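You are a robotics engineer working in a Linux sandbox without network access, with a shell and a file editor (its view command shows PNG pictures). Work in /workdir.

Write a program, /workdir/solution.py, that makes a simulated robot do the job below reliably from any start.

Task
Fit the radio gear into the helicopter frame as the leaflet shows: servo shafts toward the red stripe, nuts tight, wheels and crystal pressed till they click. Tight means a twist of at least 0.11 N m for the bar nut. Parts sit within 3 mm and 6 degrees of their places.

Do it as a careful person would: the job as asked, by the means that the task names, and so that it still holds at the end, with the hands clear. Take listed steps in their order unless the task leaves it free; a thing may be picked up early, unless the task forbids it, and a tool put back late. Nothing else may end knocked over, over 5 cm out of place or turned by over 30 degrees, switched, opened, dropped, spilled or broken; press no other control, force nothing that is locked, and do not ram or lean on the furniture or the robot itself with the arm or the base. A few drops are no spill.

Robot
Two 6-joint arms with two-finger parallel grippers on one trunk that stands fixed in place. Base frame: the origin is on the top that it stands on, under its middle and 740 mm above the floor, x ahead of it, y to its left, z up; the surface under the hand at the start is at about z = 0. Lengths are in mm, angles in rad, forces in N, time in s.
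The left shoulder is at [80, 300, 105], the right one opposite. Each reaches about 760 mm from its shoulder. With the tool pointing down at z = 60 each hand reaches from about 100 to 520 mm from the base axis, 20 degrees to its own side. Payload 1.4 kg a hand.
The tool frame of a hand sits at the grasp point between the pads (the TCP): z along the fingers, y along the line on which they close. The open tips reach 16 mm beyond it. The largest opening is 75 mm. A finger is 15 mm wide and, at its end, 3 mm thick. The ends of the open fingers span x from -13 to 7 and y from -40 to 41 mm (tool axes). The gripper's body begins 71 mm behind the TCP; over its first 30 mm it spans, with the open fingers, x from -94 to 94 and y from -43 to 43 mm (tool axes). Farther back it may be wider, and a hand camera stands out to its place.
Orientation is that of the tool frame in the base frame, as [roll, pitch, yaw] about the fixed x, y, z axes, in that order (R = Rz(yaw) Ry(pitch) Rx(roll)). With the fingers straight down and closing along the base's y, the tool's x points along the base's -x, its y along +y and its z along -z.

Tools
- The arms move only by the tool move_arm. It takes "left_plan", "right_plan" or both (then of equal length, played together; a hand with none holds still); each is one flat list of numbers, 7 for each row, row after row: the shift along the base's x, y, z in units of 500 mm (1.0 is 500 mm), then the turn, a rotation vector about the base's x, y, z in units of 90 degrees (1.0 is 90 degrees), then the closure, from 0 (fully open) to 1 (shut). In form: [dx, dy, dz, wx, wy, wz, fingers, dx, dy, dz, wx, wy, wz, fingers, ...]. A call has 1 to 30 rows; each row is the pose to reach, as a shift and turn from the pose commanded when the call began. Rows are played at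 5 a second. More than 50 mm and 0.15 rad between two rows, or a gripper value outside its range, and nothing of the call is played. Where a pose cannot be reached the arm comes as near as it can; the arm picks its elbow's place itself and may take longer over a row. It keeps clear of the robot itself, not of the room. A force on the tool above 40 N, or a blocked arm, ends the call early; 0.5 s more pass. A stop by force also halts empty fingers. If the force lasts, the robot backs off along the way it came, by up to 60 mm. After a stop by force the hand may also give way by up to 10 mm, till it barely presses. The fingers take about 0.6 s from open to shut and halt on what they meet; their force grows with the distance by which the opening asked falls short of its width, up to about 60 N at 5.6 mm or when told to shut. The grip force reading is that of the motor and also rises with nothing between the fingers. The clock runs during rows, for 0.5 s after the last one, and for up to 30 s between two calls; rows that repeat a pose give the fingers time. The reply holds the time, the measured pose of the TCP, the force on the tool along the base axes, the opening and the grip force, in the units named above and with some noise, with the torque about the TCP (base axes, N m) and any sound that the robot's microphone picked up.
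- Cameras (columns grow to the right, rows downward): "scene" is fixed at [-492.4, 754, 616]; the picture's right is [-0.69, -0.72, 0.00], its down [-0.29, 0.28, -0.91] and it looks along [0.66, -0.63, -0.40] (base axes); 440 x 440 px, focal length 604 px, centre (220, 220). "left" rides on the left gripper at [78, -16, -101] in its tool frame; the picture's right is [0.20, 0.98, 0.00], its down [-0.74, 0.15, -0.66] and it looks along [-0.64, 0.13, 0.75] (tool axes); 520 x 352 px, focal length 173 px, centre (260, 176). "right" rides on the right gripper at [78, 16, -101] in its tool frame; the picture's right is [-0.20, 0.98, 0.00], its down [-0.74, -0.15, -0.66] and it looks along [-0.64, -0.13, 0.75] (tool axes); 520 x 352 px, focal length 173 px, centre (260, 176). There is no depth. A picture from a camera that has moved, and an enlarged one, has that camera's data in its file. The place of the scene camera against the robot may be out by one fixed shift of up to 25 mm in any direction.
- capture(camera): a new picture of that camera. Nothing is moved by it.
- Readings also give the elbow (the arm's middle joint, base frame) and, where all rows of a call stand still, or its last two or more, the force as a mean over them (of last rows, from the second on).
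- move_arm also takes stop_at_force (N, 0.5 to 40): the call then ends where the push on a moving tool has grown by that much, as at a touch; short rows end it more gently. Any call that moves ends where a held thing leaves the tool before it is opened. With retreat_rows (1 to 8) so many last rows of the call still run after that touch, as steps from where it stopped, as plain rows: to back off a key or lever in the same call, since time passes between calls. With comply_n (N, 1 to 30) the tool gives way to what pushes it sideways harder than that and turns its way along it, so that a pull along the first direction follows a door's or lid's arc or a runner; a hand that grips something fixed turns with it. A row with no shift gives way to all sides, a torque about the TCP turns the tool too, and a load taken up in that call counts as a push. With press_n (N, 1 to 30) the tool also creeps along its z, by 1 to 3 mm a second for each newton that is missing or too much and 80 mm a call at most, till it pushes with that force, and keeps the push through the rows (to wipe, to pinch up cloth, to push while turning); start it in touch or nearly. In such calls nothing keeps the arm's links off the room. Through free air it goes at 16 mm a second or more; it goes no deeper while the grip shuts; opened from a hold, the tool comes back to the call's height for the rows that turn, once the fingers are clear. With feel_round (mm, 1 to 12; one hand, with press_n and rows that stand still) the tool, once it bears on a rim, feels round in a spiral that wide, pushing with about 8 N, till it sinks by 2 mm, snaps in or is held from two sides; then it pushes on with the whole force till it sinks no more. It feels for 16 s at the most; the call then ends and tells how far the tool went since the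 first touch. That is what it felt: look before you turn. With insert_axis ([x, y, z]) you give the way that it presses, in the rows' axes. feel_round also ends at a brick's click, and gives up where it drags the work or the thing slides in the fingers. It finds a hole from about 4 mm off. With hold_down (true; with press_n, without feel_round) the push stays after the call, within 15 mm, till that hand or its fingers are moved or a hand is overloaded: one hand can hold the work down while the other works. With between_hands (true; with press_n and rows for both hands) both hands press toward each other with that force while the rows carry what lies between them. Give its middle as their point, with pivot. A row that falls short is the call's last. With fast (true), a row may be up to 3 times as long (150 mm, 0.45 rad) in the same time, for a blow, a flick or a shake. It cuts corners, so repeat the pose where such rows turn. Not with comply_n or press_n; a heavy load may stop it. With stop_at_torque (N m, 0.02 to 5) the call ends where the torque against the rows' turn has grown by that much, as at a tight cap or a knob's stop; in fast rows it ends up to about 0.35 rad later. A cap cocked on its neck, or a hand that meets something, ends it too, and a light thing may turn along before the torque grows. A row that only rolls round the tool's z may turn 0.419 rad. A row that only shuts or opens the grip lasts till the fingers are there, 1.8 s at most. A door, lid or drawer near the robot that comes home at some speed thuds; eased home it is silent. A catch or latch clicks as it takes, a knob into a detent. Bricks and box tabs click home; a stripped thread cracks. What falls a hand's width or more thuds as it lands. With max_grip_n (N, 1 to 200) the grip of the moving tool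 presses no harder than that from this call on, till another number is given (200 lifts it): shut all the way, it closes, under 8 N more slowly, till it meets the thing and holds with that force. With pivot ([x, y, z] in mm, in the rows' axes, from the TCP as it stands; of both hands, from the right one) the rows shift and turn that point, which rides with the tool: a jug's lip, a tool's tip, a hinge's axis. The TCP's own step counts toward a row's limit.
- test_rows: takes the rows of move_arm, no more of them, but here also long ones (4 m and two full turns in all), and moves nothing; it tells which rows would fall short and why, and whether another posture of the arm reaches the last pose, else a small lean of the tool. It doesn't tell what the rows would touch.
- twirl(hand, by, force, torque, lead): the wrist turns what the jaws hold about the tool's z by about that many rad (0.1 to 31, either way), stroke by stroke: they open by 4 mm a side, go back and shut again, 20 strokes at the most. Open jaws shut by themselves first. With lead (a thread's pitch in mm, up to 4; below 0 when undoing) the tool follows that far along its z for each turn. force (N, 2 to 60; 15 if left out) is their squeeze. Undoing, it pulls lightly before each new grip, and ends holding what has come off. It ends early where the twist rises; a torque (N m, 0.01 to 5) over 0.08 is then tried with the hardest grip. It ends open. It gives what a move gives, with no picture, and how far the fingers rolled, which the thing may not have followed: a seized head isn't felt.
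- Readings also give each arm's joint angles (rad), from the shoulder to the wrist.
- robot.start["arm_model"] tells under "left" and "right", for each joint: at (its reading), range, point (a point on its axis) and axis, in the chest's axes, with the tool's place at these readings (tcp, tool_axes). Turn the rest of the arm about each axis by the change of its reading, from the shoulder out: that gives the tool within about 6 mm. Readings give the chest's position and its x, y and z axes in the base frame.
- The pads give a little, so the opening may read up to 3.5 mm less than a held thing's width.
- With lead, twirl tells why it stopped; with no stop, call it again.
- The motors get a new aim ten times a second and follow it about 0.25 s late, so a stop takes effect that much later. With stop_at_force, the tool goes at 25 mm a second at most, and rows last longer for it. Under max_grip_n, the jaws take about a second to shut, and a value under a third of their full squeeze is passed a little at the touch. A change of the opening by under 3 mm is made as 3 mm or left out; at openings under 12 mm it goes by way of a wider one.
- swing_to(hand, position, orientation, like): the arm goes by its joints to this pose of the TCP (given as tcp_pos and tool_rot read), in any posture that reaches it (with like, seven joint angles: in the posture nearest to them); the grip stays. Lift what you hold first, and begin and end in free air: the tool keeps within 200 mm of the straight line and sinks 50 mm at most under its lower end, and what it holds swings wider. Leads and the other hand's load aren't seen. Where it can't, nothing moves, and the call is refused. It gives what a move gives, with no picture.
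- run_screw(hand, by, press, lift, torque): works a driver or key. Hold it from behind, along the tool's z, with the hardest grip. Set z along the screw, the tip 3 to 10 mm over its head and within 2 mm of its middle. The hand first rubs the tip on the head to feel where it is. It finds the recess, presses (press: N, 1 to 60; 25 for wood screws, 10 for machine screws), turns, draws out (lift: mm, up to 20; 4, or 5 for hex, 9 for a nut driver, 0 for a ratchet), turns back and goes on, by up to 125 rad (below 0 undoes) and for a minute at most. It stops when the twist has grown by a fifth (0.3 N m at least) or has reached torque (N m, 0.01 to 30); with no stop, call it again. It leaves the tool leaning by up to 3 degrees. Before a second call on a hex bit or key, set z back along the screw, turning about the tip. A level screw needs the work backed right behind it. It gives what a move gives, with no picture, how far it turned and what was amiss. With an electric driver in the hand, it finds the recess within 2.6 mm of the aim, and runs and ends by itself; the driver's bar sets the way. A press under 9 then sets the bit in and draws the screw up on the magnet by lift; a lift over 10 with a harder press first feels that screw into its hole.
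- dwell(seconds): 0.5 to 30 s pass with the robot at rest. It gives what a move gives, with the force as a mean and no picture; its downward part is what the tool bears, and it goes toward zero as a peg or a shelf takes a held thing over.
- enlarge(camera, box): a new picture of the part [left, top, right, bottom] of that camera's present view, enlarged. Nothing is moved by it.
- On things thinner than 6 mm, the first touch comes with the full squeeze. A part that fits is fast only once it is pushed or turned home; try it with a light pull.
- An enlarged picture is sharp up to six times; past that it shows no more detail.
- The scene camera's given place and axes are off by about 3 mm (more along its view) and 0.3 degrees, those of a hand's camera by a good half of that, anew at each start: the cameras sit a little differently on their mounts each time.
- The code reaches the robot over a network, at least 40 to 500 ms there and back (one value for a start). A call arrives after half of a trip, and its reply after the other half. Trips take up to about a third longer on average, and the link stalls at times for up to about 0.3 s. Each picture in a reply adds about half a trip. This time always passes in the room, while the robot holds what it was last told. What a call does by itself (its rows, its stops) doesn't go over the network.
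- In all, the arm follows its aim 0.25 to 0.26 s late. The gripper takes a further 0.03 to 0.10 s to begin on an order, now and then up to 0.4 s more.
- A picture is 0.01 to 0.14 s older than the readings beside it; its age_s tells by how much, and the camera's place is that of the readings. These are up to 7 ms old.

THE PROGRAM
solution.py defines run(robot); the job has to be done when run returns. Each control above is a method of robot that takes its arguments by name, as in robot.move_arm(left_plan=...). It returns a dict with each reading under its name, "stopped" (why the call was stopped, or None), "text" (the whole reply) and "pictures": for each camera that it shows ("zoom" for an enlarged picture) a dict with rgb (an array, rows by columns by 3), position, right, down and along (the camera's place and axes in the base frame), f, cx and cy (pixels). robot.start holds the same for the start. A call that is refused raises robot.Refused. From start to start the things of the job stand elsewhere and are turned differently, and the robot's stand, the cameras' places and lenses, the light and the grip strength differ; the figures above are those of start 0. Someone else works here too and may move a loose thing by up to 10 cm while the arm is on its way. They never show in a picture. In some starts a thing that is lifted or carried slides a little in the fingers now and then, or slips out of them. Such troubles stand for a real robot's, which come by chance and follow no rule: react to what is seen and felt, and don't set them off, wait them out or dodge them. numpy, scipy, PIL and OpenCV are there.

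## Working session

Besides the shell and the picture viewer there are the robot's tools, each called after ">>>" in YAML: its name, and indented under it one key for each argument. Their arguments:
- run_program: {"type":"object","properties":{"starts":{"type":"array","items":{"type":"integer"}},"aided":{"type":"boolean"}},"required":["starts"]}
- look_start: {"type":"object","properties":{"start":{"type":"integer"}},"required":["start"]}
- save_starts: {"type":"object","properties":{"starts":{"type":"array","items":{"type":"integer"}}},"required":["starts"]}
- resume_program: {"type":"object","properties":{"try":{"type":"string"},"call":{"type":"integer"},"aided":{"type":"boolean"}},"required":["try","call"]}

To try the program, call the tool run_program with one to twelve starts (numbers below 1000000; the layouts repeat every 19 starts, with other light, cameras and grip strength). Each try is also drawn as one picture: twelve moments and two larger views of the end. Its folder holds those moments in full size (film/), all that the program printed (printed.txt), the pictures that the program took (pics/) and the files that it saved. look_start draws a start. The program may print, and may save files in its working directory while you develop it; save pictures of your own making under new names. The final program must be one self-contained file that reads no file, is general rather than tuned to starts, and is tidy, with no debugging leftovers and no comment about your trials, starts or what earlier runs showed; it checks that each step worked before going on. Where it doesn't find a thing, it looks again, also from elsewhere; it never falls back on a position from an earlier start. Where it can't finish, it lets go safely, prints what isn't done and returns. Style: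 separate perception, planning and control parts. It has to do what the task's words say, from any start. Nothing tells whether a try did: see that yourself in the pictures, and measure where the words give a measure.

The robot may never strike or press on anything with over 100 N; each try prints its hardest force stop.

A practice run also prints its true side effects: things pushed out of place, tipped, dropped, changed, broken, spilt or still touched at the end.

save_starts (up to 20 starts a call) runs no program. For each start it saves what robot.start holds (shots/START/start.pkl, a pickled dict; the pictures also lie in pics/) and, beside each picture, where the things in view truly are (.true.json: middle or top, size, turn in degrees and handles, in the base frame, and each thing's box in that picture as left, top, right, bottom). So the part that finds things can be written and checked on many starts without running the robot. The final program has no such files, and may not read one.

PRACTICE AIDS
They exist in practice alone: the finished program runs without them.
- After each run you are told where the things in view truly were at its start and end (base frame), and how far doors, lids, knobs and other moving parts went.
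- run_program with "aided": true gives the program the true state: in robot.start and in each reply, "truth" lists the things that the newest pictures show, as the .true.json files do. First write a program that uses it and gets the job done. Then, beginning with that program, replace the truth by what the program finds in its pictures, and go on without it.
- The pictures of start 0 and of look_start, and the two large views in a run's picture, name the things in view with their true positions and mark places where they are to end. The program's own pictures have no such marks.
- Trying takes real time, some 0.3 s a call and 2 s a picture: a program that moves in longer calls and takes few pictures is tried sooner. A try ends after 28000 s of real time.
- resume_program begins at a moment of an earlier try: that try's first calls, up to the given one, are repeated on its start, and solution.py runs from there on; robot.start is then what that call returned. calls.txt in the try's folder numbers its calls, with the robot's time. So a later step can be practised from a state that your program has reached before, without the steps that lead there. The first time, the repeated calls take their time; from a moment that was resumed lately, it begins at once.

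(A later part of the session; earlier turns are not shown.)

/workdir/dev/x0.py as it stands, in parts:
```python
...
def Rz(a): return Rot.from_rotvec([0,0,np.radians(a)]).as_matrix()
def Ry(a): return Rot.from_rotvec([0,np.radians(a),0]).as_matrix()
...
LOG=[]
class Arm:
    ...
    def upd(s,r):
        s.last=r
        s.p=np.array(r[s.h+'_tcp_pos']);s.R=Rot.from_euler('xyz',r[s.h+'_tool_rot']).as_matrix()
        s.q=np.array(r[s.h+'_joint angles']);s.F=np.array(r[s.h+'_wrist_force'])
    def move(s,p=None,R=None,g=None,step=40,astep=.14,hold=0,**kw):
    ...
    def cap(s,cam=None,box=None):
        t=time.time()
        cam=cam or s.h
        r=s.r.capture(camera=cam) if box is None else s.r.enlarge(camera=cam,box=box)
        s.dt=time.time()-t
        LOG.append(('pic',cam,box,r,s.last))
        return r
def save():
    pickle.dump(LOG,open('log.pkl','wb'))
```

View /workdir/pics/a.png

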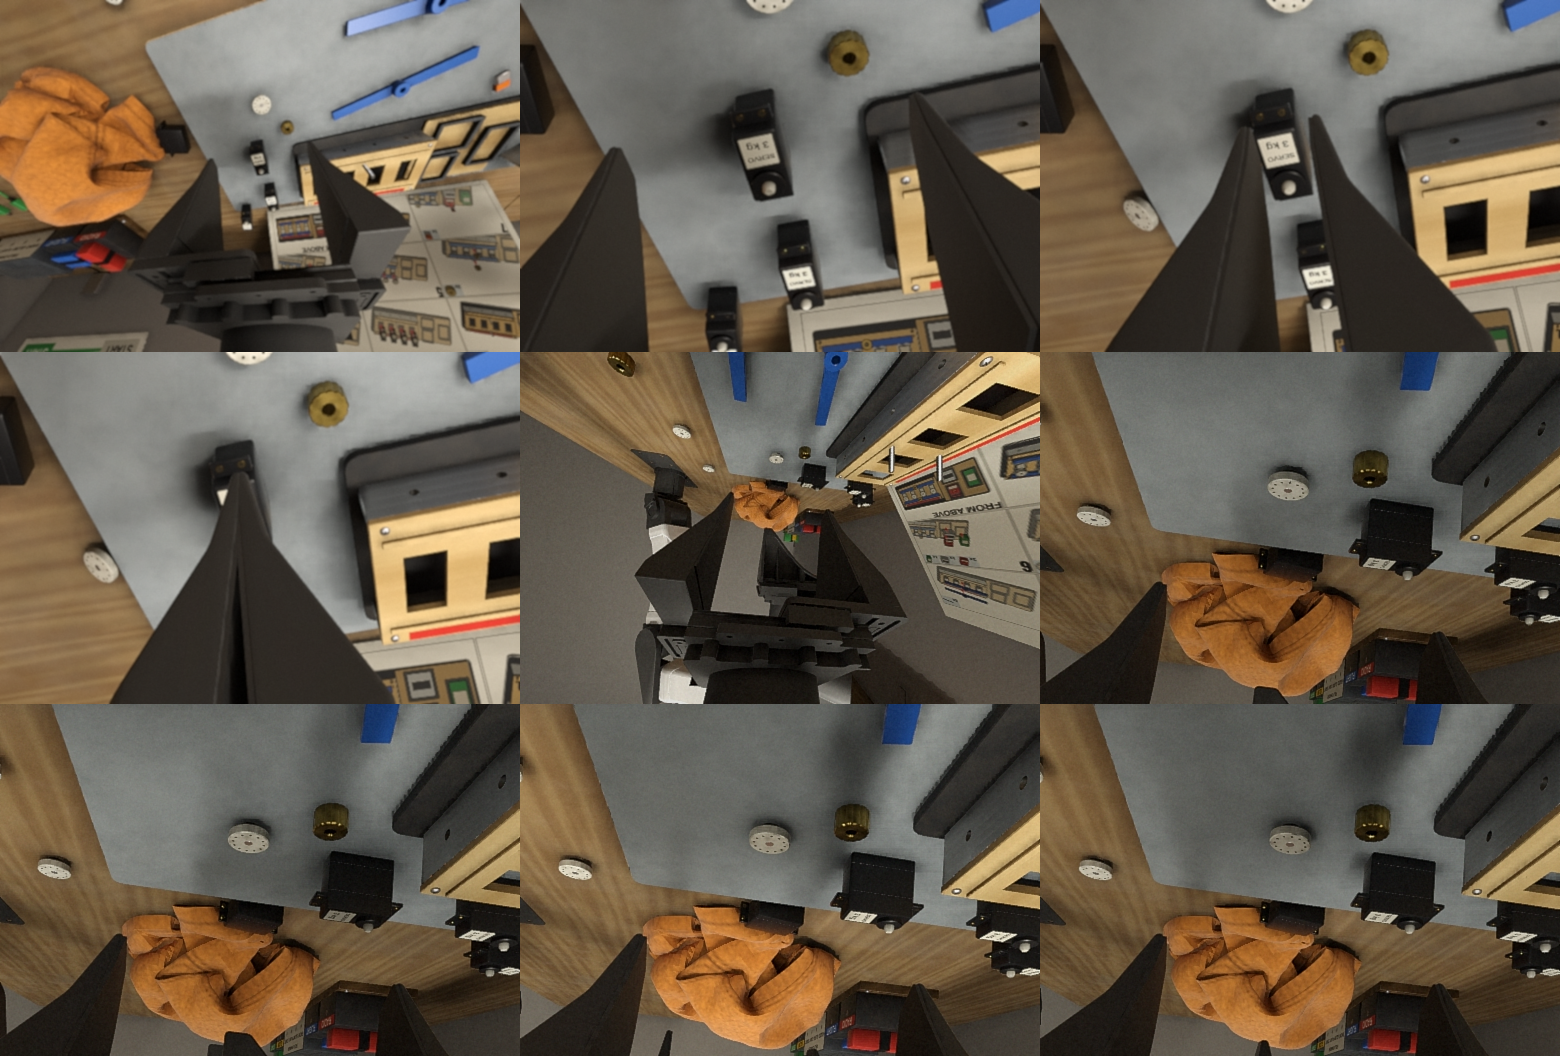

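```bash
cd /workdir; cat > dev/k0.py <<'E'
import numpy as np, pickle
from scipy.spatial.transform import Rotation as Rot
np.set_printoptions(precision=3,suppress=True,linewidth=160)
def zero(m):
    # express the chain at q=0
    P=np.array(m['point']);A=np.array(m['axis']);q=np.array(m['at']);tcp=np.array(m['tcp']);T=np.array(m['tool_axes']).T
    ref=np.array([0,0,0,0,0,np.pi/2,0])
    for j in range(7):
        if j==2: continue
        R=Rot.from_rotvec(A[j]/np.linalg.norm(A[j])*(ref[j]-q[j])).as_matrix()
        P[j+1:]=(P[j+1:]-P[j])@R.T+P[j];A[j+1:]=A[j+1:]@R.T;tcp=R@(tcp-P[j])+P[j];T=R@T
    return P,A,tcp,T
for s in (0,5,10):
  st=pickle.load(open(f'shots/{s}/start.pkl','rb'))
  print(st['chest position'])
  for h in ('left','right'):
    P,A,t,T=zero(st['arm_model'][h])
    if s==0: print(h);print(np.c_[P,A]);print(T)
    print(t)
    c=st['pictures'][h];R=Rot.from_euler('xyz',st[h+'_tool_rot']).as_matrix()
    print('cam',R.T@(c['position']-st[h+'_tcp_pos']),R.T@c['right'],R.T@c['along'],c['f'],c['rgb'].shape)
for s in range(19):
  st=pickle.load(open(f'shots/{s}/start.pkl','rb'))
  print(s,[ (st['pictures'][h]['f'],st['pictures'][h]['rgb'].shape[:2]) for h in ('left','right','scene')],st['left_tcp_pos'],st['right_tcp_pos'])
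E
python3 dev/k0.py; ps aux --sort=-%cpu | head -5 | cut -c1-150
```

```text
[-0.1, 0.0, 105.0]
left
[[ 60.    300.    -40.9     0.      0.     -1.   ]
 [ 80.002 299.937   0.     -0.      1.      0.   ]
 [ 80.002 299.937   0.      0.      0.      0.   ]
 [ 79.963 299.958 263.993  -0.      1.      0.   ]
 [ 19.938 299.929 509.026  -0.      1.      0.   ]
 [-19.511 299.984 582.985  -1.     -0.     -0.   ]
 [ 19.978 299.929 618.335  -0.      0.     -1.   ]]
[[ 1. -0.  0.]
 [ 0.  1. -0.]
 [ 0.  0.  1.]]
[ 63.915 299.956 749.246]
cam [  77.865  -15.996 -100.781] [0.203 0.979 0.   ] [-0.643  0.133  0.754] 173.0 (352, 520, 3)
right
[[  60.    -300.     -40.9      0.       0.       1.   ]
 [  80.001 -299.968    0.      -0.       1.       0.   ]
 [  80.001 -299.968    0.       0.       0.       0.   ]
 [  79.927 -299.939  264.051   -0.       1.      -0.   ]
 [  19.894 -299.953  509.07    -0.       1.      -0.   ]
 [ -19.666 -299.976  583.111    1.       0.       0.   ]
 [  19.84  -300.031  618.388   -0.      -0.       1.   ]]
[[ 1.  0. -0.]
 [-0.  1. -0.]
 [ 0.  0.  1.]]
[  63.815 -300.039  749.372]
cam [  76.744   16.39  -101.697] [-0.202  0.979  0.   ] [-0.643 -0.133  0.754] 173.0 (352, 520, 3)
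[-0.0, 0.1, 105.1]
[ 63.981 300.045 749.292]
cam [  77.422  -16.251 -100.785] [ 0.203  0.979 -0.   ] [-0.644  0.133  0.754] 173.0 (352, 520, 3)
[  63.892 -299.998  749.314]
cam [  78.293   15.995 -101.676] [-0.203  0.979 -0.002] [-0.643 -0.132  0.754] 173.0 (352, 520, 3)
[-0.1, 0.1, 105.0]
[ 63.947 299.998 749.384]
cam [  77.511  -16.163 -100.626] [ 0.205  0.979 -0.   ] [-0.643  0.135  0.754] 173.0 (352, 520, 3)
[  63.952 -299.984  749.415]
cam [  77.816   15.166 -101.627] [-0.201  0.98   0.001] [-0.644 -0.132  0.754] 173.0 (352, 520, 3)
0 [(173.0, (352, 520)), (173.0, (352, 520)), (604.4, (440, 440))] [398.1, 293.0, 113.3] [399.3, -294.2, 121.3]
1 [(173.0, (352, 520)), (173.0, (352, 520)), (456.2, (440, 440))] [395.6, 293.5, 119.2] [398.4, -293.4, 121.4]
2 [(173.0, (352, 520)), (173.0, (352, 520)), (604.4, (440, 440))] [397.5, 293.1, 112.6] [398.4, -294.3, 121.8]
3 [(173.0, (352, 520)), (173.0, (352, 520)), (604.4, (440, 440))] [397.7, 293.8, 112.9] [398.5, -293.5, 121.8]
4 [(173.0, (352, 520)), (173.0, (352, 520)), (454.7, (440, 440))] [398.2, 293.2, 112.4] [398.4, -293.5, 120.8]
5 [(173.0, (352, 520)), (173.0, (352, 520)), (604.4, (440, 440))] [394.3, 294.1, 118.0] [398.2, -294.5, 122.0]
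6 [(173.0, (352, 520)), (173.0, (352, 520)), (604.4, (440, 440))] [397.2, 293.5, 112.9] [398.3, -294.4, 121.2]
7 [(173.0, (352, 520)), (173.0, (352, 520)), (477.1, (440, 440))] [398.2, 293.2, 112.8] [398.5, -293.5, 121.3]
8 [(173.0, (352, 520)), (173.0, (352, 520)), (521.0, (440, 440))] [397.8, 293.7, 113.5] [397.7, -293.6, 121.7]
9 [(173.0, (352, 520)), (173.0, (352, 520)), (473.5, (440, 440))] [398.0, 293.3, 114.6] [398.6, -294.0, 122.7]
10 [(173.0, (352, 520)), (173.0, (352, 520)), (458.5, (440, 440))] [398.5, 293.2, 125.6] [398.7, -294.7, 125.5]
11 [(173.0, (352, 520)), (173.0, (352, 520)), (591.0, (440, 440))] [397.3, 292.9, 112.7] [398.6, -293.9, 120.9]
12 [(173.0, (352, 520)), (173.0, (352, 520)), (496.0, (440, 440))] [398.1, 293.9, 112.9] [398.4, -294.0, 121.5]
13 [(173.0, (352, 520)), (173.0, (352, 520)), (465.2, (440, 440))] [397.7, 293.5, 112.8] [398.7, -293.9, 121.4]
14 [(173.0, (352, 520)), (173.0, (352, 520)), (494.3, (440, 440))] [397.2, 293.2, 112.7] [398.4, -293.6, 121.3]
15 [(173.0, (352, 520)), (173.0, (352, 520)), (604.4, (440, 440))] [396.3, 292.9, 113.4] [398.9, -294.1, 121.2]
16 [(173.0, (352, 520)), (173.0, (352, 520)), (604.4, (440, 440))] [398.4, 293.2, 109.1] [398.1, -294.4, 121.4]
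17 [(173.0, (352, 520)), (173.0, (352, 520)), (492.4, (440, 440))] [397.8, 293.0, 114.4] [398.8, -294.4, 122.8]
18 [(173.0, (352, 520)), (173.0, (352, 520)), (468.5, (440, 440))] [397.9, 293.5, 115.1] [398.4, -292.8, 122.6]
USER       PID %CPU %MEM    VSZ   RSS TTY      STAT START   TIME COMMAND
root         1  0.3  0.3  64500 12572 ?        S<Ll 07:59   0:02 /process_api --firecracker-init --addr 0.0.0.0:2024 --max-ws-buffer-size 32768 --bloc
root      1054  0.1  0.0      0     0 ?        I    08:07   0:00 [kdamond.0]
root        25  0.0  0.0      0     0 ?        I    07:59   0:00 [kworker/1:0-events_freezable]
```

```bash
cd /workdir; cat > dev/kin.py <<'E'
import numpy as np
from scipy.spatial.transform import Rotation as Rot
def rx(a):c,s=np.cos(a),np.sin(a);return np.array([[1,0,0],[0,c,-s],[0,s,c]])
def ry(a):c,s=np.cos(a),np.sin(a);return np.array([[c,0,s],[0,1,0],[-s,0,c]])
def rz(a):c,s=np.cos(a),np.sin(a);return np.array([[c,-s,0],[s,c,0],[0,0,1]])
def unify(h,q):
    s=-1 if h=='left' else 1
    return np.array([s*q[0],q[1],q[3],q[4],s*(q[5]-np.pi/2),s*q[6]])
def fk(h,q,full=False):
    p=np.array([60,300 if h=='left' else -300,105.]);R=np.eye(3);P=[];A=[]
    for off,f,ax,a in zip(([0,0,0],[20,0,0],[0,0,264],[-60,0,245],[0,0,74],[0,0,0]),(rz,ry,ry,ry,rx,rz),(2,1,1,1,0,2),q):
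        p=p+R@off;R=R@f(a);P.append(p);A.append(R[:,ax])
    p=p+R@[44,0,166.3]
    return (p,R,np.array(P),np.array(A)) if full else (p,R)
LO=np.array([-2.58,-1.535,.035,-1.535,-1.535,-2.059]);HI=np.array([2.58,2.059,3.054,1.535,1.535,2.059])
def ik(h,p,R):
    W=p-R@[44,0,166.3]-[60,300 if h=='left' else -300,105.]
    q1=np.arctan2(W[1],W[0]);M=rz(-q1)@R
    q5=-np.arcsin(M[1,2]);th=np.arctan2(M[0,2],M[2,2])%(2*np.pi);q6=np.arctan2(M[1,0],M[1,1])
    x=np.hypot(W[0],W[1])-20-74*np.sin(th);z=W[2]-74*np.cos(th)
    a=264;b=np.hypot(60,245);c=(x*x+z*z-a*a-b*b)/(2*a*b)
    if abs(c)>1: return None
    e=np.arccos(c);q2=np.arctan2(x,z)-np.arctan2(b*np.sin(e),a+b*np.cos(e));q3=e+np.arctan2(60,245)
    return np.array([q1,q2,q3,th-q2-q3,q5,q6])
def ok(h,p,R,m=.05):
    q=ik(h,np.array(p,float),R)
    return q is not None and (q>LO+m).all() and (q<HI-m).all()
E
cat > dev/k1.py <<'E'
from kin import *
import pickle
np.set_printoptions(precision=4,suppress=True,linewidth=160)
L=pickle.load(open('../runs/004_start5/log.pkl','rb'))
for e in [e for e in L if e[0]=='move'][-7:]:
    h=e[1];r=e[5];q=unify(h,r[h+'_joint angles']);R=Rot.from_euler('xyz',r[h+'_tool_rot']).as_matrix();p=np.array(r[h+'_tcp_pos'])
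    print(fk(h,q)[0]-p, ik(h,p,R)-q, ik(h,p,R)-ik(h,e[2],e[3]))
DOWN=np.diag([-1.,1,-1])
for tilt in (-30,-15,0,15,30,45,60):
  print('tilt out',tilt)
  for z in (20,60,100,150,200):
    xs=[x for x in range(60,900,10) if ok('right',[x,-300,z],ry(-np.radians(tilt))@DOWN,.02)]
    print('  z',z,(xs[0]-60,xs[-1]-60) if xs else None,end='')
  print()
E
cd dev; python3 k1.py
```

```text
[-0.3842  0.043   0.1407] [ 0.0001  0.0002 -0.     -0.0012  0.0018  0.0004] [ 0.0031  0.0156 -0.016   0.0153  0.0014  0.003 ]
[-0.4842  0.043   0.1407] [-0.      0.0005 -0.0005 -0.0011  0.0018  0.0002] [ 0.003   0.0155 -0.0119  0.0113  0.0014  0.0028]
[-0.3842  0.143   0.1407] [-0.0001 -0.      0.0003 -0.0013  0.0018  0.0001] [ 0.0029  0.0145 -0.0066  0.007   0.0014  0.0027]
[ 0.0472  0.1637 -0.2012] [-0.0008 -0.0015  0.0013 -0.0021 -0.001  -0.0013] [ 0.0071  0.0093 -0.0188  0.0305 -0.0224 -0.0267]
[-0.331   0.1388  0.5054] [-0.001   0.0001  0.0018 -0.0024 -0.0003 -0.0007] [ 0.002   0.0127 -0.0041  0.0039 -0.0006  0.0018]
[ 0.051  -0.0515 -0.24  ] [ 0.0003 -0.0007 -0.0003  0.0003 -0.0002 -0.0014] [-0.0066  0.0205 -0.0115  0.0119 -0.014   0.0405]
[-0.0004  0.1293  0.2633] [ 0.0003  0.001   0.0001  0.0005  0.0011 -0.0003] [-0.0056  0.0202 -0.0102  0.0091 -0.0127  0.0115]
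tilt out -30
  z 20 (0, 280)  z 60 (0, 230)  z 100 None  z 150 None  z 200 None
tilt out -15
  z 20 (0, 380)  z 60 (0, 340)  z 100 (50, 280)  z 150 None  z 200 None
tilt out 0
  z 20 (0, 460)  z 60 (10, 440)  z 100 (40, 400)  z 150 (120, 330)  z 200 None
tilt out 15
  z 20 (10, 530)  z 60 (20, 510)  z 100 (40, 490)  z 150 (80, 460)  z 200 (140, 390)
tilt out 30
  z 20 (60, 590)  z 60 (50, 580)  z 100 (50, 560)  z 150 (60, 530)  z 200 (90, 500)
tilt out 45
  z 20 (130, 660)  z 60 (110, 650)  z 100 (90, 630)  z 150 (90, 610)  z 200 (90, 580)
tilt out 60
  z 20 (260, 710)  z 60 (180, 700)  z 100 (160, 690)  z 150 (130, 680)  z 200 (130, 650)
```

```bash
cd /workdir; cat dev/x0.py dev/kin.py > solution.py; cat >> solution.py <<'E'
def run(robot):
    rng=np.random.default_rng(1)
    for h,sg in (('right',-1),('left',1)):
        A=Arm(robot,h)
        A.move([330,sg*280,170],Ry(-15)@DOWN)
        n=0
        while n<22:
            p=np.array([rng.uniform(200,430),sg*rng.uniform(-30,300),rng.uniform(100,190)])
            if h=='right' and p[1]<-200: p[2]=max(p[2],150)
            t=rng.uniform(-.5,.5,2)
            R=Rot.from_rotvec([t[0],t[1],0]).as_matrix()@Rz(rng.uniform(-110,110))@DOWN
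            if not ok(h,p,R,.08): continue
            cam=p+R@[78,0,-101];look=R@[-.2,0,1];g=cam-look*cam[2]/look[2]
            if cam[0]>440 or not(250<g[0]<520 and abs(g[1]-50)<280): continue
            q0=ik(h,A.cp,A.cR);q1=ik(h,p,R)
            N=int(np.ceil(max(np.abs(q1-q0).max(),np.linalg.norm(q1-q0))/.1))
            if N>28: continue
            path=[fk(h,q0+(q1-q0)*i/N) for i in range(1,N+1)]
            if min(x[0][2] for x in path)<98: continue
            rows=[]
            for pp,RR in path+path[-1:]*2: rows+=list((pp-A.cp)/500)+list(Rot.from_matrix(RR@A.cR.T).as_rotvec()/(np.pi/2))+[0]
            try: r=robot.move_arm(**{h+'_plan':[float(x) for x in rows]})
            except robot.Refused as e: print(e);continue
            A.cp=p;A.cR=R;A.upd(r);LOG.append(('move',h,p,R,0,r));n+=1
            if r['stopped']: print(r['stopped']);break
            A.cap();A.cap(box=[40,0,300,176]);A.cap(box=[220,0,480,176])
        A.move([300,sg*300,200],Ry(-25)@DOWN)
    save()
    print(time.time())
E
```

```text
(no output)
```

>>> run_program:
  starts: [5,4,9,18]

```text
start 5: the program ran to its end; ended at 274 s after 180 calls; force stops 0; side effects: none; picture: runs/005_start5/film.png
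truly, at the start (base frame, mm): servo middle [460.0, -132.0, 34.0], turned -90.0 degrees; servo middle [507.0, -193.0, 34.0], turned 80.0 degrees; servo middle [370.0, -132.0, 34.0], turned -90.0 degrees; servo middle [320.0, -254.0, 10.0], turned -152.0 degrees; clamp bar middle [321.0, 50.0, 20.0], turned 104.0 degrees; clamp bar middle [250.0, 63.0, 20.0], turned -90.0 degrees; flight battery middle [227.0, 282.0, 27.0], turned 117.0 degrees; silver gyro middle [471.0, 269.0, 29.0], turned -128.0 degrees; red receiver middle [329.0, 244.0, 23.0], turned 28.0 degrees; bar nut middle [339.0, -85.0, 18.0], turned 25.0 degrees; bar nut middle [142.0, -12.0, 6.0], turned -150.0 degrees; servo wheel middle [300.0, -112.0, 17.0], turned -90.0 degrees; servo wheel middle [412.0, -229.0, 7.0], turned 96.0 degrees; servo wheel middle [168.0, -222.0, 5.0], turned -147.0 degrees; servo wheel middle [159.0, -104.0, 5.0], turned -117.0 degrees; receiver crystal middle [344.0, 170.0, 15.0], turned 115.0 degrees
truly, at the end (base frame, mm): servo middle [460.0, -132.0, 34.0], turned -90.0 degrees; servo middle [507.0, -193.0, 34.0], turned 80.0 degrees; servo middle [370.0, -132.0, 34.0], turned -90.0 degrees; servo middle [320.0, -254.0, 10.0], turned -152.0 degrees; clamp bar middle [321.0, 50.0, 20.0], turned 104.0 degrees; clamp bar middle [250.0, 63.0, 20.0], turned -90.0 degrees; flight battery middle [227.0, 282.0, 27.0], turned 117.0 degrees; silver gyro middle [471.0, 269.0, 29.0], turned -128.0 degrees; red receiver middle [329.0, 244.0, 23.0], turned 28.0 degrees; bar nut middle [339.0, -85.0, 18.0], turned 25.0 degrees; bar nut middle [142.0, -12.0, 6.0], turned -150.0 degrees; servo wheel middle [300.0, -112.0, 17.0], turned -90.0 degrees; servo wheel middle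 [412.0, -229.0, 7.0], turned 96.0 degrees; servo wheel middle [168.0, -222.0, 5.0], turned -147.0 degrees; servo wheel middle [159.0, -104.0, 5.0], turned -117.0 degrees; receiver crystal middle [344.0, 170.0, 15.0], turned 115.0 degrees
1798705021.8066645

start 4: the program ran to its end; ended at 281 s after 180 calls; force stops 0; side effects: none; picture: runs/005_start4/film.png
truly, at the start (base frame, mm): servo middle [457.0, -110.0, 34.0], turned 89.0 degrees; servo middle [466.0, -162.0, 34.0], turned 138.0 degrees; servo middle [370.0, -132.0, 34.0], turned -90.0 degrees; servo middle [370.0, -192.0, 34.0], turned -90.0 degrees; clamp bar middle [320.0, 95.0, 20.0], turned -94.0 degrees; clamp bar middle [164.0, 111.0, 15.0], turned 14.0 degrees; flight battery middle [221.0, 332.0, 27.0], turned 52.0 degrees; silver gyro middle [460.0, 278.0, 29.0], turned -90.0 degrees; red receiver middle [337.0, 253.0, 23.0], turned 85.0 degrees; bar nut middle [307.0, -34.0, 18.0], turned -93.0 degrees; bar nut middle [200.0, -139.0, 6.0], turned -165.0 degrees; servo wheel middle [300.0, -112.0, 17.0], turned -90.0 degrees; servo wheel middle [311.0, -199.0, 17.0], turned -155.0 degrees; servo wheel middle [213.0, 52.0, 17.0], turned 89.0 degrees; servo wheel middle [214.0, -39.0, 17.0], turned 16.0 degrees; receiver crystal middle [345.0, 215.0, 15.0], turned -90.0 degrees
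truly, at the end (base frame, mm): servo middle [457.0, -110.0, 34.0], turned 89.0 degrees; servo middle [466.0, -162.0, 34.0], turned 138.0 degrees; servo middle [370.0, -132.0, 34.0], turned -90.0 degrees; servo middle [370.0, -192.0, 34.0], turned -90.0 degrees; clamp bar middle [320.0, 95.0, 20.0], turned -94.0 degrees; clamp bar middle [164.0, 111.0, 15.0], turned 14.0 degrees; flight battery middle [221.0, 332.0, 27.0], turned 52.0 degrees; silver gyro middle [460.0, 278.0, 29.0], turned -90.0 degrees; red receiver middle [337.0, 253.0, 23.0], turned 85.0 degrees; bar nut middle [307.0, -34.0, 18.0], turned -93.0 degrees; bar nut middle [200.0, -139.0, 6.0], turned -165.0 degrees; servo wheel middle [300.0, -112.0, 17.0], turned -90.0 degrees; servo wheel middle [311.0, -199.0, 17.0], turned -155.0 degrees; servo wheel middle [213.0, 52.0, 17.0], turned 89.0 degrees; servo wheel middle [214.0, -39.0, 17.0], turned 16.0 degrees; receiver crystal middle [345.0, 215.0, 15.0], turned -90.0 degrees
1798705012.6912005

start 9: the program ran to its end; ended at 295 s after 180 calls; force stops 0; side effects: none; picture: runs/005_start9/film.png
truly, at the start (base frame, mm): servo middle [460.0, -132.0, 34.0], turned -90.0 degrees; servo middle [448.0, -218.0, 34.0], turned 42.0 degrees; servo middle [370.0, -132.0, 34.0], turned -90.0 degrees; servo middle [374.0, -253.0, 10.0], turned -62.0 degrees; clamp bar middle [305.0, 63.0, 20.0], turned -90.0 degrees; clamp bar middle [206.0, 92.0, 19.0], turned 138.0 degrees; flight battery middle [212.0, 344.0, 27.0], turned -38.0 degrees; silver gyro middle [489.0, 275.0, 29.0], turned 0.0 degrees; red receiver middle [352.0, 262.0, 23.0], turned -150.0 degrees; bar nut middle [305.0, -57.0, 18.0], turned -90.0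 degrees; servo wheel middle [300.0, -112.0, 17.0], turned -90.0 degrees; servo wheel middle [288.0, -227.0, 10.0], turned 165.0 degrees; servo wheel middle [152.0, 8.0, 5.0], turned 84.0 degrees; servo wheel middle [205.0, -50.0, 11.0], turned 90.0 degrees; receiver crystal middle [418.0, -102.0, 15.0], turned 156.0 degrees; orange t-shirt middle [307.0, -376.0, 37.0], its own corners (two of the hem, then the upper outer ends) [[327.0, -431.0, 3.0], [290.0, -377.0, 1.0], [325.0, -284.0, 1.0], [357.0, -355.0, 1.0]], the middle of its top edge [324.0, -337.0, 53.0], 17% lying open
truly, at the end (base frame, mm): servo middle [460.0, -132.0, 34.0], turned -90.0 degrees; servo middle [448.0, -218.0, 34.0], turned 42.0 degrees; servo middle [370.0, -132.0, 34.0], turned -90.0 degrees; servo middle [374.0, -253.0, 10.0], turned -62.0 degrees; clamp bar middle [305.0, 63.0, 20.0], turned -90.0 degrees; clamp bar middle [206.0, 92.0, 19.0], turned 138.0 degrees; flight battery middle [212.0, 344.0, 27.0], turned -38.0 degrees; silver gyro middle [489.0, 275.0, 29.0], turned 0.0 degrees; red receiver middle [352.0, 262.0, 23.0], turned -150.0 degrees; bar nut middle [305.0, -57.0, 18.0], turned -90.0 degrees; bar nut middle [88.0, -137.0, 6.0], turned -135.0 degrees; servo wheel middle [300.0, -112.0, 17.0], turned -90.0 degrees; servo wheel middle [288.0, -227.0, 10.0], turned 165.0 degrees; servo wheel middle [152.0, 8.0, 5.0], turned 84.0 degrees; servo wheel middle [205.0, -50.0, 11.0], turned 90.0 degrees; receiver crystal middle [418.0, -102.0, 15.0], turned 156.0 degrees
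1798705022.6141512

start 18: the program ran to its end; ended at 271 s after 180 calls; force stops 0; side effects: none; picture: runs/005_start18/film.png
truly, at the start (base frame, mm): servo middle [460.0, -132.0, 34.0], turned -90.0 degrees; servo middle [486.0, -251.0, 10.0], turned -124.0 degrees; servo middle [370.0, -132.0, 34.0], turned -90.0 degrees; servo middle [370.0, -192.0, 34.0], turned -90.0 degrees; clamp bar middle [305.0, 63.0, 20.0], turned -90.0 degrees; clamp bar middle [175.0, 205.0, 8.0], turned -82.0 degrees; flight battery middle [271.0, 228.0, 27.0], turned 34.0 degrees; silver gyro middle [452.0, 251.0, 29.0], turned 179.0 degrees; red receiver middle [375.0, 268.0, 23.0], turned -90.0 degrees; bar nut middle [318.0, -44.0, 18.0], turned 32.0 degrees; bar nut middle [234.0, -162.0, 18.0], turned -172.0 degrees; servo wheel middle [300.0, -112.0, 17.0], turned -90.0 degrees; servo wheel middle [300.0, -167.0, 17.0], turned -90.0 degrees; servo wheel middle [121.0, -132.0, 5.0], turned 172.0 degrees; servo wheel middle [184.0, -20.0, 5.0], turned -133.0 degrees; receiver crystal middle [341.0, 157.0, 15.0], turned -119.0 degrees
truly, at the end (base frame, mm): servo middle [460.0, -132.0, 34.0], turned -90.0 degrees; servo middle [486.0, -251.0, 10.0], turned -124.0 degrees; servo middle [370.0, -132.0, 34.0], turned -90.0 degrees; servo middle [370.0, -192.0, 34.0], turned -90.0 degrees; clamp bar middle [305.0, 63.0, 20.0], turned -90.0 degrees; clamp bar middle [175.0, 205.0, 8.0], turned -82.0 degrees; flight battery middle [271.0, 228.0, 27.0], turned 34.0 degrees; silver gyro middle [452.0, 251.0, 29.0], turned 179.0 degrees; red receiver middle [375.0, 268.0, 23.0], turned -90.0 degrees; bar nut middle [318.0, -44.0, 18.0],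 turned 32.0 degrees; bar nut middle [234.0, -162.0, 18.0], turned -172.0 degrees; servo wheel middle [300.0, -112.0, 17.0], turned -90.0 degrees; servo wheel middle [300.0, -167.0, 17.0], turned -90.0 degrees; servo wheel middle [121.0, -132.0, 5.0], turned 172.0 degrees; servo wheel middle [184.0, -20.0, 5.0], turned -133.0 degrees; receiver crystal middle [341.0, 157.0, 15.0], turned -119.0 degrees
1798705001.4425418
```

```bash
cd /workdir; cat runs/00[5-8]*/printed.txt; df -h . | tail -1
```

```text
1798705001.4425418
1798705012.6912005
1798705021.8066645
1798705022.6141512
/dev/vda        252G  1.9G   80G   3% /
```

```bash
cd /workdir; cat > dev/ba0.py <<'E'
from kin import *
import pickle,cv2,sys
from scipy.optimize import least_squares
import scipy.sparse as sp, scipy.sparse.linalg as spl
np.set_printoptions(precision=3,suppress=True,linewidth=170)
def load(run):
    L=pickle.load(open(f'../runs/{run}/log.pkl','rb'));S=[]
    for e in L:
        if e[0]=='move':
            h=e[1];r=e[5];R=Rot.from_euler('xyz',r[h+'_tool_rot']).as_matrix();p=np.array(r[h+'_tcp_pos'])
            S.append(dict(h=h,p=p,R=R,q=unify(h,r[h+'_joint angles']),qc=ik(h,e[2],e[3]),pics=[],F=r[h+'_wrist_force']))
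        else: S[-1]['pics'].append(list(e[3]['pictures'].values())[0])
    for a,b in zip(S,S[1:]): b['qprev']=a['q']
    return [s for s in S if s['pics']]
def camR(c):
    return Rot.from_matrix(np.c_[c['right'],c['down'],c['along']]).as_matrix()
def ortho(c,z=10,res=.7,R=None,p=None):
    R=camR(c) if R is None else R; p=c['position'] if p is None else p
    K=np.array([[c['f'],0,c['cx']-.5],[0,c['f'],c['cy']-.5],[0,0,1]])
    A=np.array([[0,-res,560],[-res,0,450],[0,0,z]])-np.outer(p,[0,0,1])
    H=K@R.T@A;size=(int(800/res),int(560/res))
    im=cv2.warpPerspective(c['rgb'],H,size,flags=cv2.INTER_CUBIC|cv2.WARP_INVERSE_MAP)
    return im,H
if __name__=='__main__':
  for run in sys.argv[1:]:
    S=load(run);sift=cv2.SIFT_create(contrastThreshold=.008)
    for s in S:
        rays=[];des=[];xy=[]
        for c in s['pics'][1:]:
            im,H=ortho(c);m=cv2.erode((im.max(2)>0).astype(np.uint8),np.ones((15,15)))
            k,d=sift.detectAndCompute(cv2.cvtColor(im,cv2.COLOR_RGB2GRAY),m)
            if not k: continue
            P=np.array([x.pt for x in k]);u=np.c_[P,np.ones(len(P))]@H.T;keep=(u[:,2]>0)&(u[:,2]<450)&(np.array([x.size for x in k])<20);u=u[:,:2]/u[:,2:]
            rays.append(((u-[c['cx']-.5,c['cy']-.5])/c['f'])[keep]);des.append(d[keep]);xy.append(P[keep])
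        s['rays']=np.vstack(rays);s['des']=np.vstack(des);s['xy']=np.vstack(xy)
    bf=cv2.BFMatcher();par={}
    def find(x):
        while par.setdefault(x,x)!=x: x=par[x]
        return x
    for i,a in enumerate(S):
        for j,b in enumerate(S[:i]):
            m=[x for x,y in bf.knnMatch(a['des'],b['des'],k=2) if x.distance<.8*y.distance and np.linalg.norm(a['xy'][x.queryIdx]-b['xy'][x.trainIdx])<90]
            if len(m)<25: continue
            A=a['rays'][[x.queryIdx for x in m]];B=b['rays'][[x.trainIdx for x in m]]
            E,mk=cv2.findEssentialMat(A,B,np.eye(3),cv2.RANSAC,.999,1/346)
            if mk is None or mk.sum()<20: continue
            for x,k in zip(m,mk.ravel()):
                if k: par[find((i,x.queryIdx))]=find((j,x.trainIdx))
    T={}
    for x in list(par): T.setdefault(find(x),[]).append(x)
    T=[t for t in T.values() if len(t)>=3 and len({a for a,b in t})==len(t)]
    obs=np.array([(i,k,*S[i]['rays'][f]) for k,t in enumerate(T) for i,f in t])
    print(run,len(T),len(obs),np.bincount(obs[:,0].astype(int)))
    pickle.dump(obs,open(f'../runs/{run}/obs.pkl','wb'))
E
cat > dev/ba1.py <<'E'
from ba0 import *
def skew(v):
    M=np.zeros(v.shape[:-1]+(3,3));M[...,0,1]=-v[...,2];M[...,0,2]=v[...,1];M[...,1,0]=v[...,2];M[...,1,2]=-v[...,0];M[...,2,0]=-v[...,1];M[...,2,1]=v[...,0];return M
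def solve(run):
    S=load(run);obs=pickle.load(open(f'../runs/{run}/obs.pkl','rb'))
    ci=obs[:,0].astype(int);pi=obs[:,1].astype(int);uv=obs[:,2:];n=len(S);m=pi.max()+1
    hi=np.array([s['h']=='left' for s in S]).astype(int)[ci]
    R=np.array([camR(s['pics'][1]) for s in S]);C=np.array([s['pics'][1]['position'] for s in S]);R0=R.copy();C0=C.copy()
    d=np.einsum('nij,nj->ni',R[ci],np.c_[uv,np.ones(len(uv))]);g=C[ci]+d*((10-C[ci,2])/d[:,2])[:,None]
    X=np.array([np.median(g[pi==k],0) for k in range(m)]);I=np.zeros((2,4))
    for it in range(40):
        Y=np.einsum('nji,nj->ni',R[ci],X[pi]-C[ci]);u=Y[:,:2]/Y[:,2:];r2=(u**2).sum(1,keepdims=True)
        r=(u*(1+I[hi,0:1]+I[hi,1:2]*r2)+I[hi,2:]-uv)*346
        e=np.linalg.norm(r,axis=1);sc=max(.4,20*.7**it);w=1/np.sqrt(1+(e/sc)**2)/.4
        D=np.zeros((len(u),2,3));D[:,0,0]=D[:,1,1]=1/Y[:,2];D[:,:,2]=-u/Y[:,2:];D=346*D@R[ci].transpose(0,2,1)
        JI=346*np.stack([u,u*r2,u*0+[1,0],u*0+[0,1]],2)*(it>15)*FREE
        J=np.concatenate([-D,D@skew(X[pi]-C[ci]),D,JI],2)*w[:,None,None]
        cols=np.c_[ci[:,None]*6+np.arange(6),6*n+pi[:,None]*3+np.arange(3),6*n+3*m+hi[:,None]*4+np.arange(4)]
        N=6*n+3*m+8
        A=sp.csr_matrix((J.ravel(),(np.repeat(np.arange(2*len(u)),13),np.repeat(cols,2,0).ravel())),shape=(2*len(u),N))
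        pw=np.r_[np.tile([1/10**2]*3+[1/.1**2]*3,n),np.full(3*m,1e-3),np.ones(8)];pr=np.r_[np.c_[C-C0,Rot.from_matrix(R@R0.transpose(0,2,1)).as_rotvec()].ravel(),np.zeros(3*m+8)]
        x=-spl.spsolve((A.T@A+sp.diags(pw)).tocsc(),A.T@(r*w[:,None]).ravel()+pw*pr)
        c=x[:6*n].reshape(n,6);C+=c[:,:3];R=Rot.from_rotvec(c[:,3:]).as_matrix()@R;X+=x[6*n:-8].reshape(m,3);I+=x[-8:].reshape(2,4)
    print(run,'med px',np.median(e),'I',I*1000)
    good=np.array([np.max(e[pi==k])<1 and (pi==k).sum()>3 for k in range(m)])
    pickle.dump((R,C,X[good],np.bincount(ci[e<1],minlength=n)),open(f'../runs/{run}/ba.pkl','wb'))
FREE=float(sys.argv[1])
for run in sys.argv[2:]: solve(run)
E
cd dev; time python3 ba0.py 005_start5 005_start4 005_start9 005_start18; time python3 ba1.py 1 005_start5 005_start4 005_start9 005_start18
```

```text
005_start5 767 2825 [ 89 106  68  58  36  40  48  62  43  90  66  50  24  65  37  79  74  59  64  44 115  21 133  54  18 113  71  55  78 113   4 140  85  88  64  42  62  47  53  15  48  47
 140  17]
005_start4 565 2016 [ 89 124  78  88  40  53  51  62  34  97  60  57  20  71  25  95  77  64  72  77 141  19  19  39  11  26  29   4  17  24  15  35  20  20  19   4  32  35  33  21  32  42
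  37   8]
005_start9 570 2076 [102  92  68  95  13  35  47  68  63 104  57  52   0  64  45  93  59  68  90  50 105   6  27  59   8  44  24  25  26  48   0  69  16  36  39  22  50  29  27  14  23  42
  67   5]
005_start18 762 2828 [ 96 105  87  72  33  30  58  78  64  79  60  58  47  81  49 108  59  64  99  69 104  39  93  87  19  86  50  36  30 106  15 107  72  59  55  33  72  63  41  28  46  92
  85  14]
005_start5 med px 0.20373559964697108 I [[-1.622 -1.363  0.037 -1.531]
 [-5.512 -0.892  0.311 -7.744]]
005_start4 med px 0.17955692824663255 I [[-0.562 -0.634  0.579  0.549]
 [ 8.26   3.227 10.68   0.468]]
005_start9 med px 0.19915915472728052 I [[  2.36    0.232  -0.702   1.098]
 [-10.324  -4.361   1.047   0.284]]
005_start18 med px 0.21363353391885093 I [[-2.63  -0.262 -0.461 -0.767]
 [-4.489  0.391  1.82  -9.633]]
real	2m55.352s
user	3m50.967s
sys	0m10.978s

real	0m26.903s
user	0m25.401s
sys	0m1.624s
```

```bash
cd /workdir/dev; python3 ba1.py 0 005_start5 005_start4 005_start9 005_start18 | grep med | cut -c1-40; cat > ba2.py <<'E'
from ba0 import *
def tau(h,q):
    p,R,P,A=fk(h,q,True)
    pts=[(P[1]+P[2])/2,(P[2]+P[3])/2,P[4],P[4]+R@[10,0,80]];ms=[1.5,1.0,.8,.8];first=[1,2,3,5]
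    t=np.zeros(6)
    for x,m,f in zip(pts,ms,first):
        for j in range(f+1): t[j]+=A[j]@np.cross((x-P[j])/1000,[0,0,-9.8*m])
    return t
def level(run):
    S=load(run);R,C,X,cnt=pickle.load(open(f'../runs/{run}/ba.pkl','rb'))
    return S,R,C,X,cnt
def fit(run,mode,show=False):
    S,R,C,X,cnt=level(run)
    idx=[i for i in range(len(S)) if cnt[i]>25]
    for s in S:
        s['qi']=ik(s['h'],s['p'],s['R']);s['tau']=tau(s['h'],s['qi']);c=s['pics'][1];s['mR']=s['R'].T@camR(c);s['mp']=s['R'].T@(c['position']-s['p'])
    def res(x,det=False):
        G=Rot.from_rotvec(x[:3]).as_matrix();out=[];dq=[]
        for i in idx:
            s=S[i];y=x[7:].reshape(2,-1)[int(s['h']=='left')]
            q=s['qi']+y[:6]+y[6:12]*s['tau']+y[12:18]*np.tanh(s['tau']/.03)+y[18:24]*np.sign(s['q']-s['qprev'])
            p,Rt=fk(s['h'],q);Rc=Rt@Rot.from_rotvec(y[24:27]).as_matrix()@s['mR'];pc=p+Rt@(s['mp']+y[27:30])
            Cm=G@(C[i]-[300,0,200])*(1+x[6])+[300,0,200]+x[3:6];Rm=G@R[i]
            Rtm=Rm@Rc.T@Rt;ptm=Cm-Rtm@(s['mp']+y[27:30])
            out.append(np.r_[(ptm+Rtm[:,2]*100-p-Rt[:,2]*100)/.5,Rot.from_matrix(Rm@Rc.T).as_rotvec()/.003])
            if det: dq.append(ik(s['h'],ptm,Rtm)-s['qi'])
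        if det: return np.array(out),np.array(dq)
        sg=np.r_[[.05]*6,[1e-5,.01,.01,.03,.03,.03] if mode>0 else [1e-6]*6,[.02 if mode>1 else 1e-6]*6,[.02 if mode>2 else 1e-6]*6,[.003]*3,[2]*3]
        return np.r_[np.ravel(out),(x[7:].reshape(2,-1)/sg).ravel()]
    x=least_squares(res,np.zeros(67),loss='soft_l1',x_scale='jac',max_nfev=15).x
    o,dq=res(x,True);print(run,mode,len(idx),'rms',np.sqrt((o**2).mean(0))*[.5,.5,.5,.17,.17,.17],'scale',x[6].round(4))
    if show:
        for y in x[7:].reshape(2,5,6): print(np.degrees(y[:4]).round(2).tolist(),np.degrees(y[4,:3]),y[4,3:])
    return [S[i] for i in idx],dq,x
if __name__=='__main__':
  import matplotlib; matplotlib.use('Agg'); import matplotlib.pyplot as plt
E
python3 -c "import matplotlib" ; cat > t.py <<'E'
from ba2 import *
for run in ['005_start5','005_start18']:
    for m in range(4): S,dq,x=fit(run,m,m==3)
    pickle.dump((x,),open(f'../runs/{run}/g.pkl','wb'))
E
time python3 t.py; pip list 2>/dev/null | head -40; which gcc cc g++ clang
```

```text
005_start5 med px 0.2007155039380052 I [
005_start4 med px 0.17777913999844347 I 
005_start9 med px 0.19940589998540653 I 
005_start18 med px 0.21778158069314918 I
005_start5 0 38 rms [0.708 0.886 0.599 0.236 0.249 0.157] scale -0.0033
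005_start5 1 38 rms [0.643 0.733 0.433 0.142 0.191 0.152] scale -0.0068
005_start5 2 38 rms [0.58  0.739 0.442 0.145 0.187 0.148] scale -0.0064
005_start5 3 38 rms [0.497 0.533 0.363 0.12  0.158 0.074] scale -0.0086
[[-1.09, 0.17, -0.14, -1.84, 1.03, 2.62], [0.0, 0.04, 0.1, 0.16, 1.75, 0.11], [0.0, 0.08, -0.07, 0.08, -0.03, 0.07], [-0.15, -0.05, -0.04, -0.03, -0.06, -0.04]] [-0.011  0.085  1.166] [-0.939  2.499  0.723]
[[-0.32, 0.06, 0.03, -4.79, 2.89, 1.55], [-0.0, 0.06, 0.07, 0.09, 0.79, -0.02], [-0.0, 0.03, 0.05, 0.17, -0.01, 0.05], [-0.16, 0.02, -0.01, -0.01, -0.1, -0.06]] [-0.035 -0.108  0.022] [ 0.351 -0.35  -0.726]
005_start18 0 39 rms [0.52  0.741 0.386 0.26  0.172 0.172] scale -0.0012
005_start18 1 39 rms [0.471 0.629 0.256 0.174 0.108 0.156] scale -0.0032
005_start18 2 39 rms [0.446 0.602 0.256 0.181 0.103 0.149] scale -0.0033
005_start18 3 39 rms [0.31  0.309 0.228 0.153 0.103 0.062] scale -0.0049
[[1.3, 0.26, 0.02, -3.01, 1.04, -0.3], [-0.0, 0.04, -0.03, 0.05, 0.02, -0.18], [-0.0, 0.04, 0.0, 0.02, 0.01, 0.02], [-0.14, -0.02, -0.01, -0.04, -0.08, -0.09]] [-0.166  0.047 -0.009] [-1.105  0.43   1.367]
[[1.47, -0.11, -0.3, -0.51, 1.18, -0.08], [0.0, 0.04, 0.07, 0.26, 1.04, 0.12], [-0.0, -0.02, -0.05, 0.08, 0.05, 0.09], [-0.14, -0.03, -0.02, -0.05, -0.09, -0.08]] [ 0.064  0.118 -0.005] [0.386 0.217 1.835]Traceback (most recent call last):
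  File "<string>", line 1, in <module>
    import matplotlib
ModuleNotFoundError: No module named 'matplotlib'

real	0m34.612s
user	0m45.913s
sys	0m0.203s
which: no gcc in (/usr/local/sbin:/usr/local/bin:/usr/sbin:/usr/bin:/sbin:/bin)
which: no cc in (/usr/local/sbin:/usr/local/bin:/usr/sbin:/usr/bin:/sbin:/bin)
which: no g++ in (/usr/local/sbin:/usr/local/bin:/usr/sbin:/usr/bin:/sbin:/bin)
which: no clang in (/usr/local/sbin:/usr/local/bin:/usr/sbin:/usr/bin:/sbin:/bin)
```

```bash
cd /workdir; cat >> dev/x0.py <<'E'
def jmove(A,q1,g=None,hold=1):
    h=A.h;q0=ik(h,A.cp,A.cR);g=A.g if g is None else g
    N=1
    while True:
        path=[fk(h,q0+(q1-q0)*i/N) for i in range(N+1)]
        if all(np.linalg.norm(a[0]-b[0])<45 and Rot.from_matrix(a[1]@b[1].T).magnitude()<.14 for a,b in zip(path,path[1:])): break
        N+=1
    path=path[1:]+path[-1:]*hold
    while path:
        part,path=path[:20],path[20:];rows=[]
        for pp,RR in part: rows+=list((pp-A.cp)/500)+list(Rot.from_matrix(RR@A.cR.T).as_rotvec()/(np.pi/2))+[g]
        r=A.r.move_arm(**{h+'_plan':[float(x) for x in rows]})
        A.cp,A.cR=part[-1];A.g=g;A.upd(r);LOG.append(('move',h,A.cp,A.cR,g,r))
        if r['stopped']: print(r['stopped']);break
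E
cat dev/x0.py dev/kin.py > solution.py; cat >> solution.py <<'E'
def run(robot):
    A=Arm(robot,'right');off=np.radians([-1.09,.3,0.1,-1.6,1.0,3.7])
    c=robot.start['pictures']['scene'];C=np.c_[c['right'],c['down'],c['along']]
    A.move([330,-280,190],Ry(-25)@DOWN)
    p=np.array([270,10,170.]);v=p-c['position'];v/=np.linalg.norm(v)
    z=-C[:,0]+v*(C[:,0]@v);z/=np.linalg.norm(z)
    for R in (np.c_[-v,np.cross(z,-v),z],np.c_[np.cross(v,z),v,z],np.c_[v,np.cross(z,v),z],np.c_[np.cross(-v,z),-v,z]):
        if not ok('right',p,R): print('no');continue
        for g in (0,.73,1):
            jmove(A,ik('right',p,R)-off,g,3)
            for pt,hw in (([0,0,-25],36.5),([0,0,-100],75),([0,0,0],18)):
                u=C.T@(p+R@pt-c['position']);u=u[:2]/u[2]*c['f']+220
                A.cap('scene',[round(float(x)) for x in (u[0]-hw,u[1]-hw,u[0]+hw,u[1]+hw)])
    save()
E
```

```text
(no output)
```

>>> run_program:
  starts: [5]

```text
start 5: the program ran to its end; ended at 43 s after 38 calls; force stops 0; side effects: none; picture: runs/006_start5/film.png
truly, at the start (base frame, mm): servo middle [460.0, -132.0, 34.0], turned -90.0 degrees; servo middle [507.0, -193.0, 34.0], turned 80.0 degrees; servo middle [370.0, -132.0, 34.0], turned -90.0 degrees; servo middle [320.0, -254.0, 10.0], turned -152.0 degrees; clamp bar middle [321.0, 50.0, 20.0], turned 104.0 degrees; clamp bar middle [250.0, 63.0, 20.0], turned -90.0 degrees; flight battery middle [227.0, 282.0, 27.0], turned 117.0 degrees; silver gyro middle [471.0, 269.0, 29.0], turned -128.0 degrees; red receiver middle [329.0, 244.0, 23.0], turned 28.0 degrees; bar nut middle [339.0, -85.0, 18.0], turned 25.0 degrees; bar nut middle [142.0, -12.0, 6.0], turned -150.0 degrees; servo wheel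 middle [300.0, -112.0, 17.0], turned -90.0 degrees; servo wheel middle [412.0, -229.0, 7.0], turned 96.0 degrees; servo wheel middle [168.0, -222.0, 5.0], turned -147.0 degrees; servo wheel middle [159.0, -104.0, 5.0], turned -117.0 degrees; receiver crystal middle [344.0, 170.0, 15.0], turned 115.0 degrees
truly, at the end (base frame, mm): servo middle [460.0, -132.0, 34.0], turned -90.0 degrees; servo middle [507.0, -193.0, 34.0], turned 80.0 degrees; servo middle [370.0, -132.0, 34.0], turned -90.0 degrees; clamp bar middle [321.0, 50.0, 20.0], turned 104.0 degrees; clamp bar middle [250.0, 63.0, 20.0], turned -90.0 degrees; flight battery middle [227.0, 282.0, 27.0], turned 117.0 degrees; silver gyro middle [471.0, 269.0, 29.0], turned -128.0 degrees; red receiver middle [329.0, 244.0, 23.0], turned 28.0 degrees; bar nut middle [339.0, -85.0, 18.0], turned 25.0 degrees; bar nut middle [142.0, -12.0, 6.0], turned -150.0 degrees; servo wheel middle [300.0, -112.0, 17.0], turned -90.0 degrees; servo wheel middle [412.0, -229.0, 7.0], turned 96.0 degrees; servo wheel middle [168.0, -222.0, 5.0], turned -147.0 degrees; servo wheel middle [159.0, -104.0, 5.0], turned -117.0 degrees; receiver crystal middle [344.0, 170.0, 15.0], turned 115.0 degrees; red tape gun middle [324.0, 459.0, 29.0], turned 2.0 degrees
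no
```

```bash
cd /workdir; cat > dev/t.py <<'E'
import pickle,numpy as np,cv2,glob
L=pickle.load(open(sorted(glob.glob('runs/*_start5/log.pkl'))[-1],'rb'))
P=[e[3]['pictures']['zoom'] for e in L if e[0]=='pic']
print(len(P),[p['f'] for p in P[:3]],np.linalg.norm(P[0]['position']-[270,10,170]))
g=lambda i:(255*(P[i]['rgb']/255.)**.6).astype(np.uint8)
cv2.imwrite('pics/a.png',np.vstack([np.hstack([g(i) for i in r]) for r in ([7,6,8,25],[10,9,12,17])])[...,::-1])
E
python3 dev/t.py
```

```text
27 [3643.2, 1773.0, 7387.7] 1135.3354085907831
```

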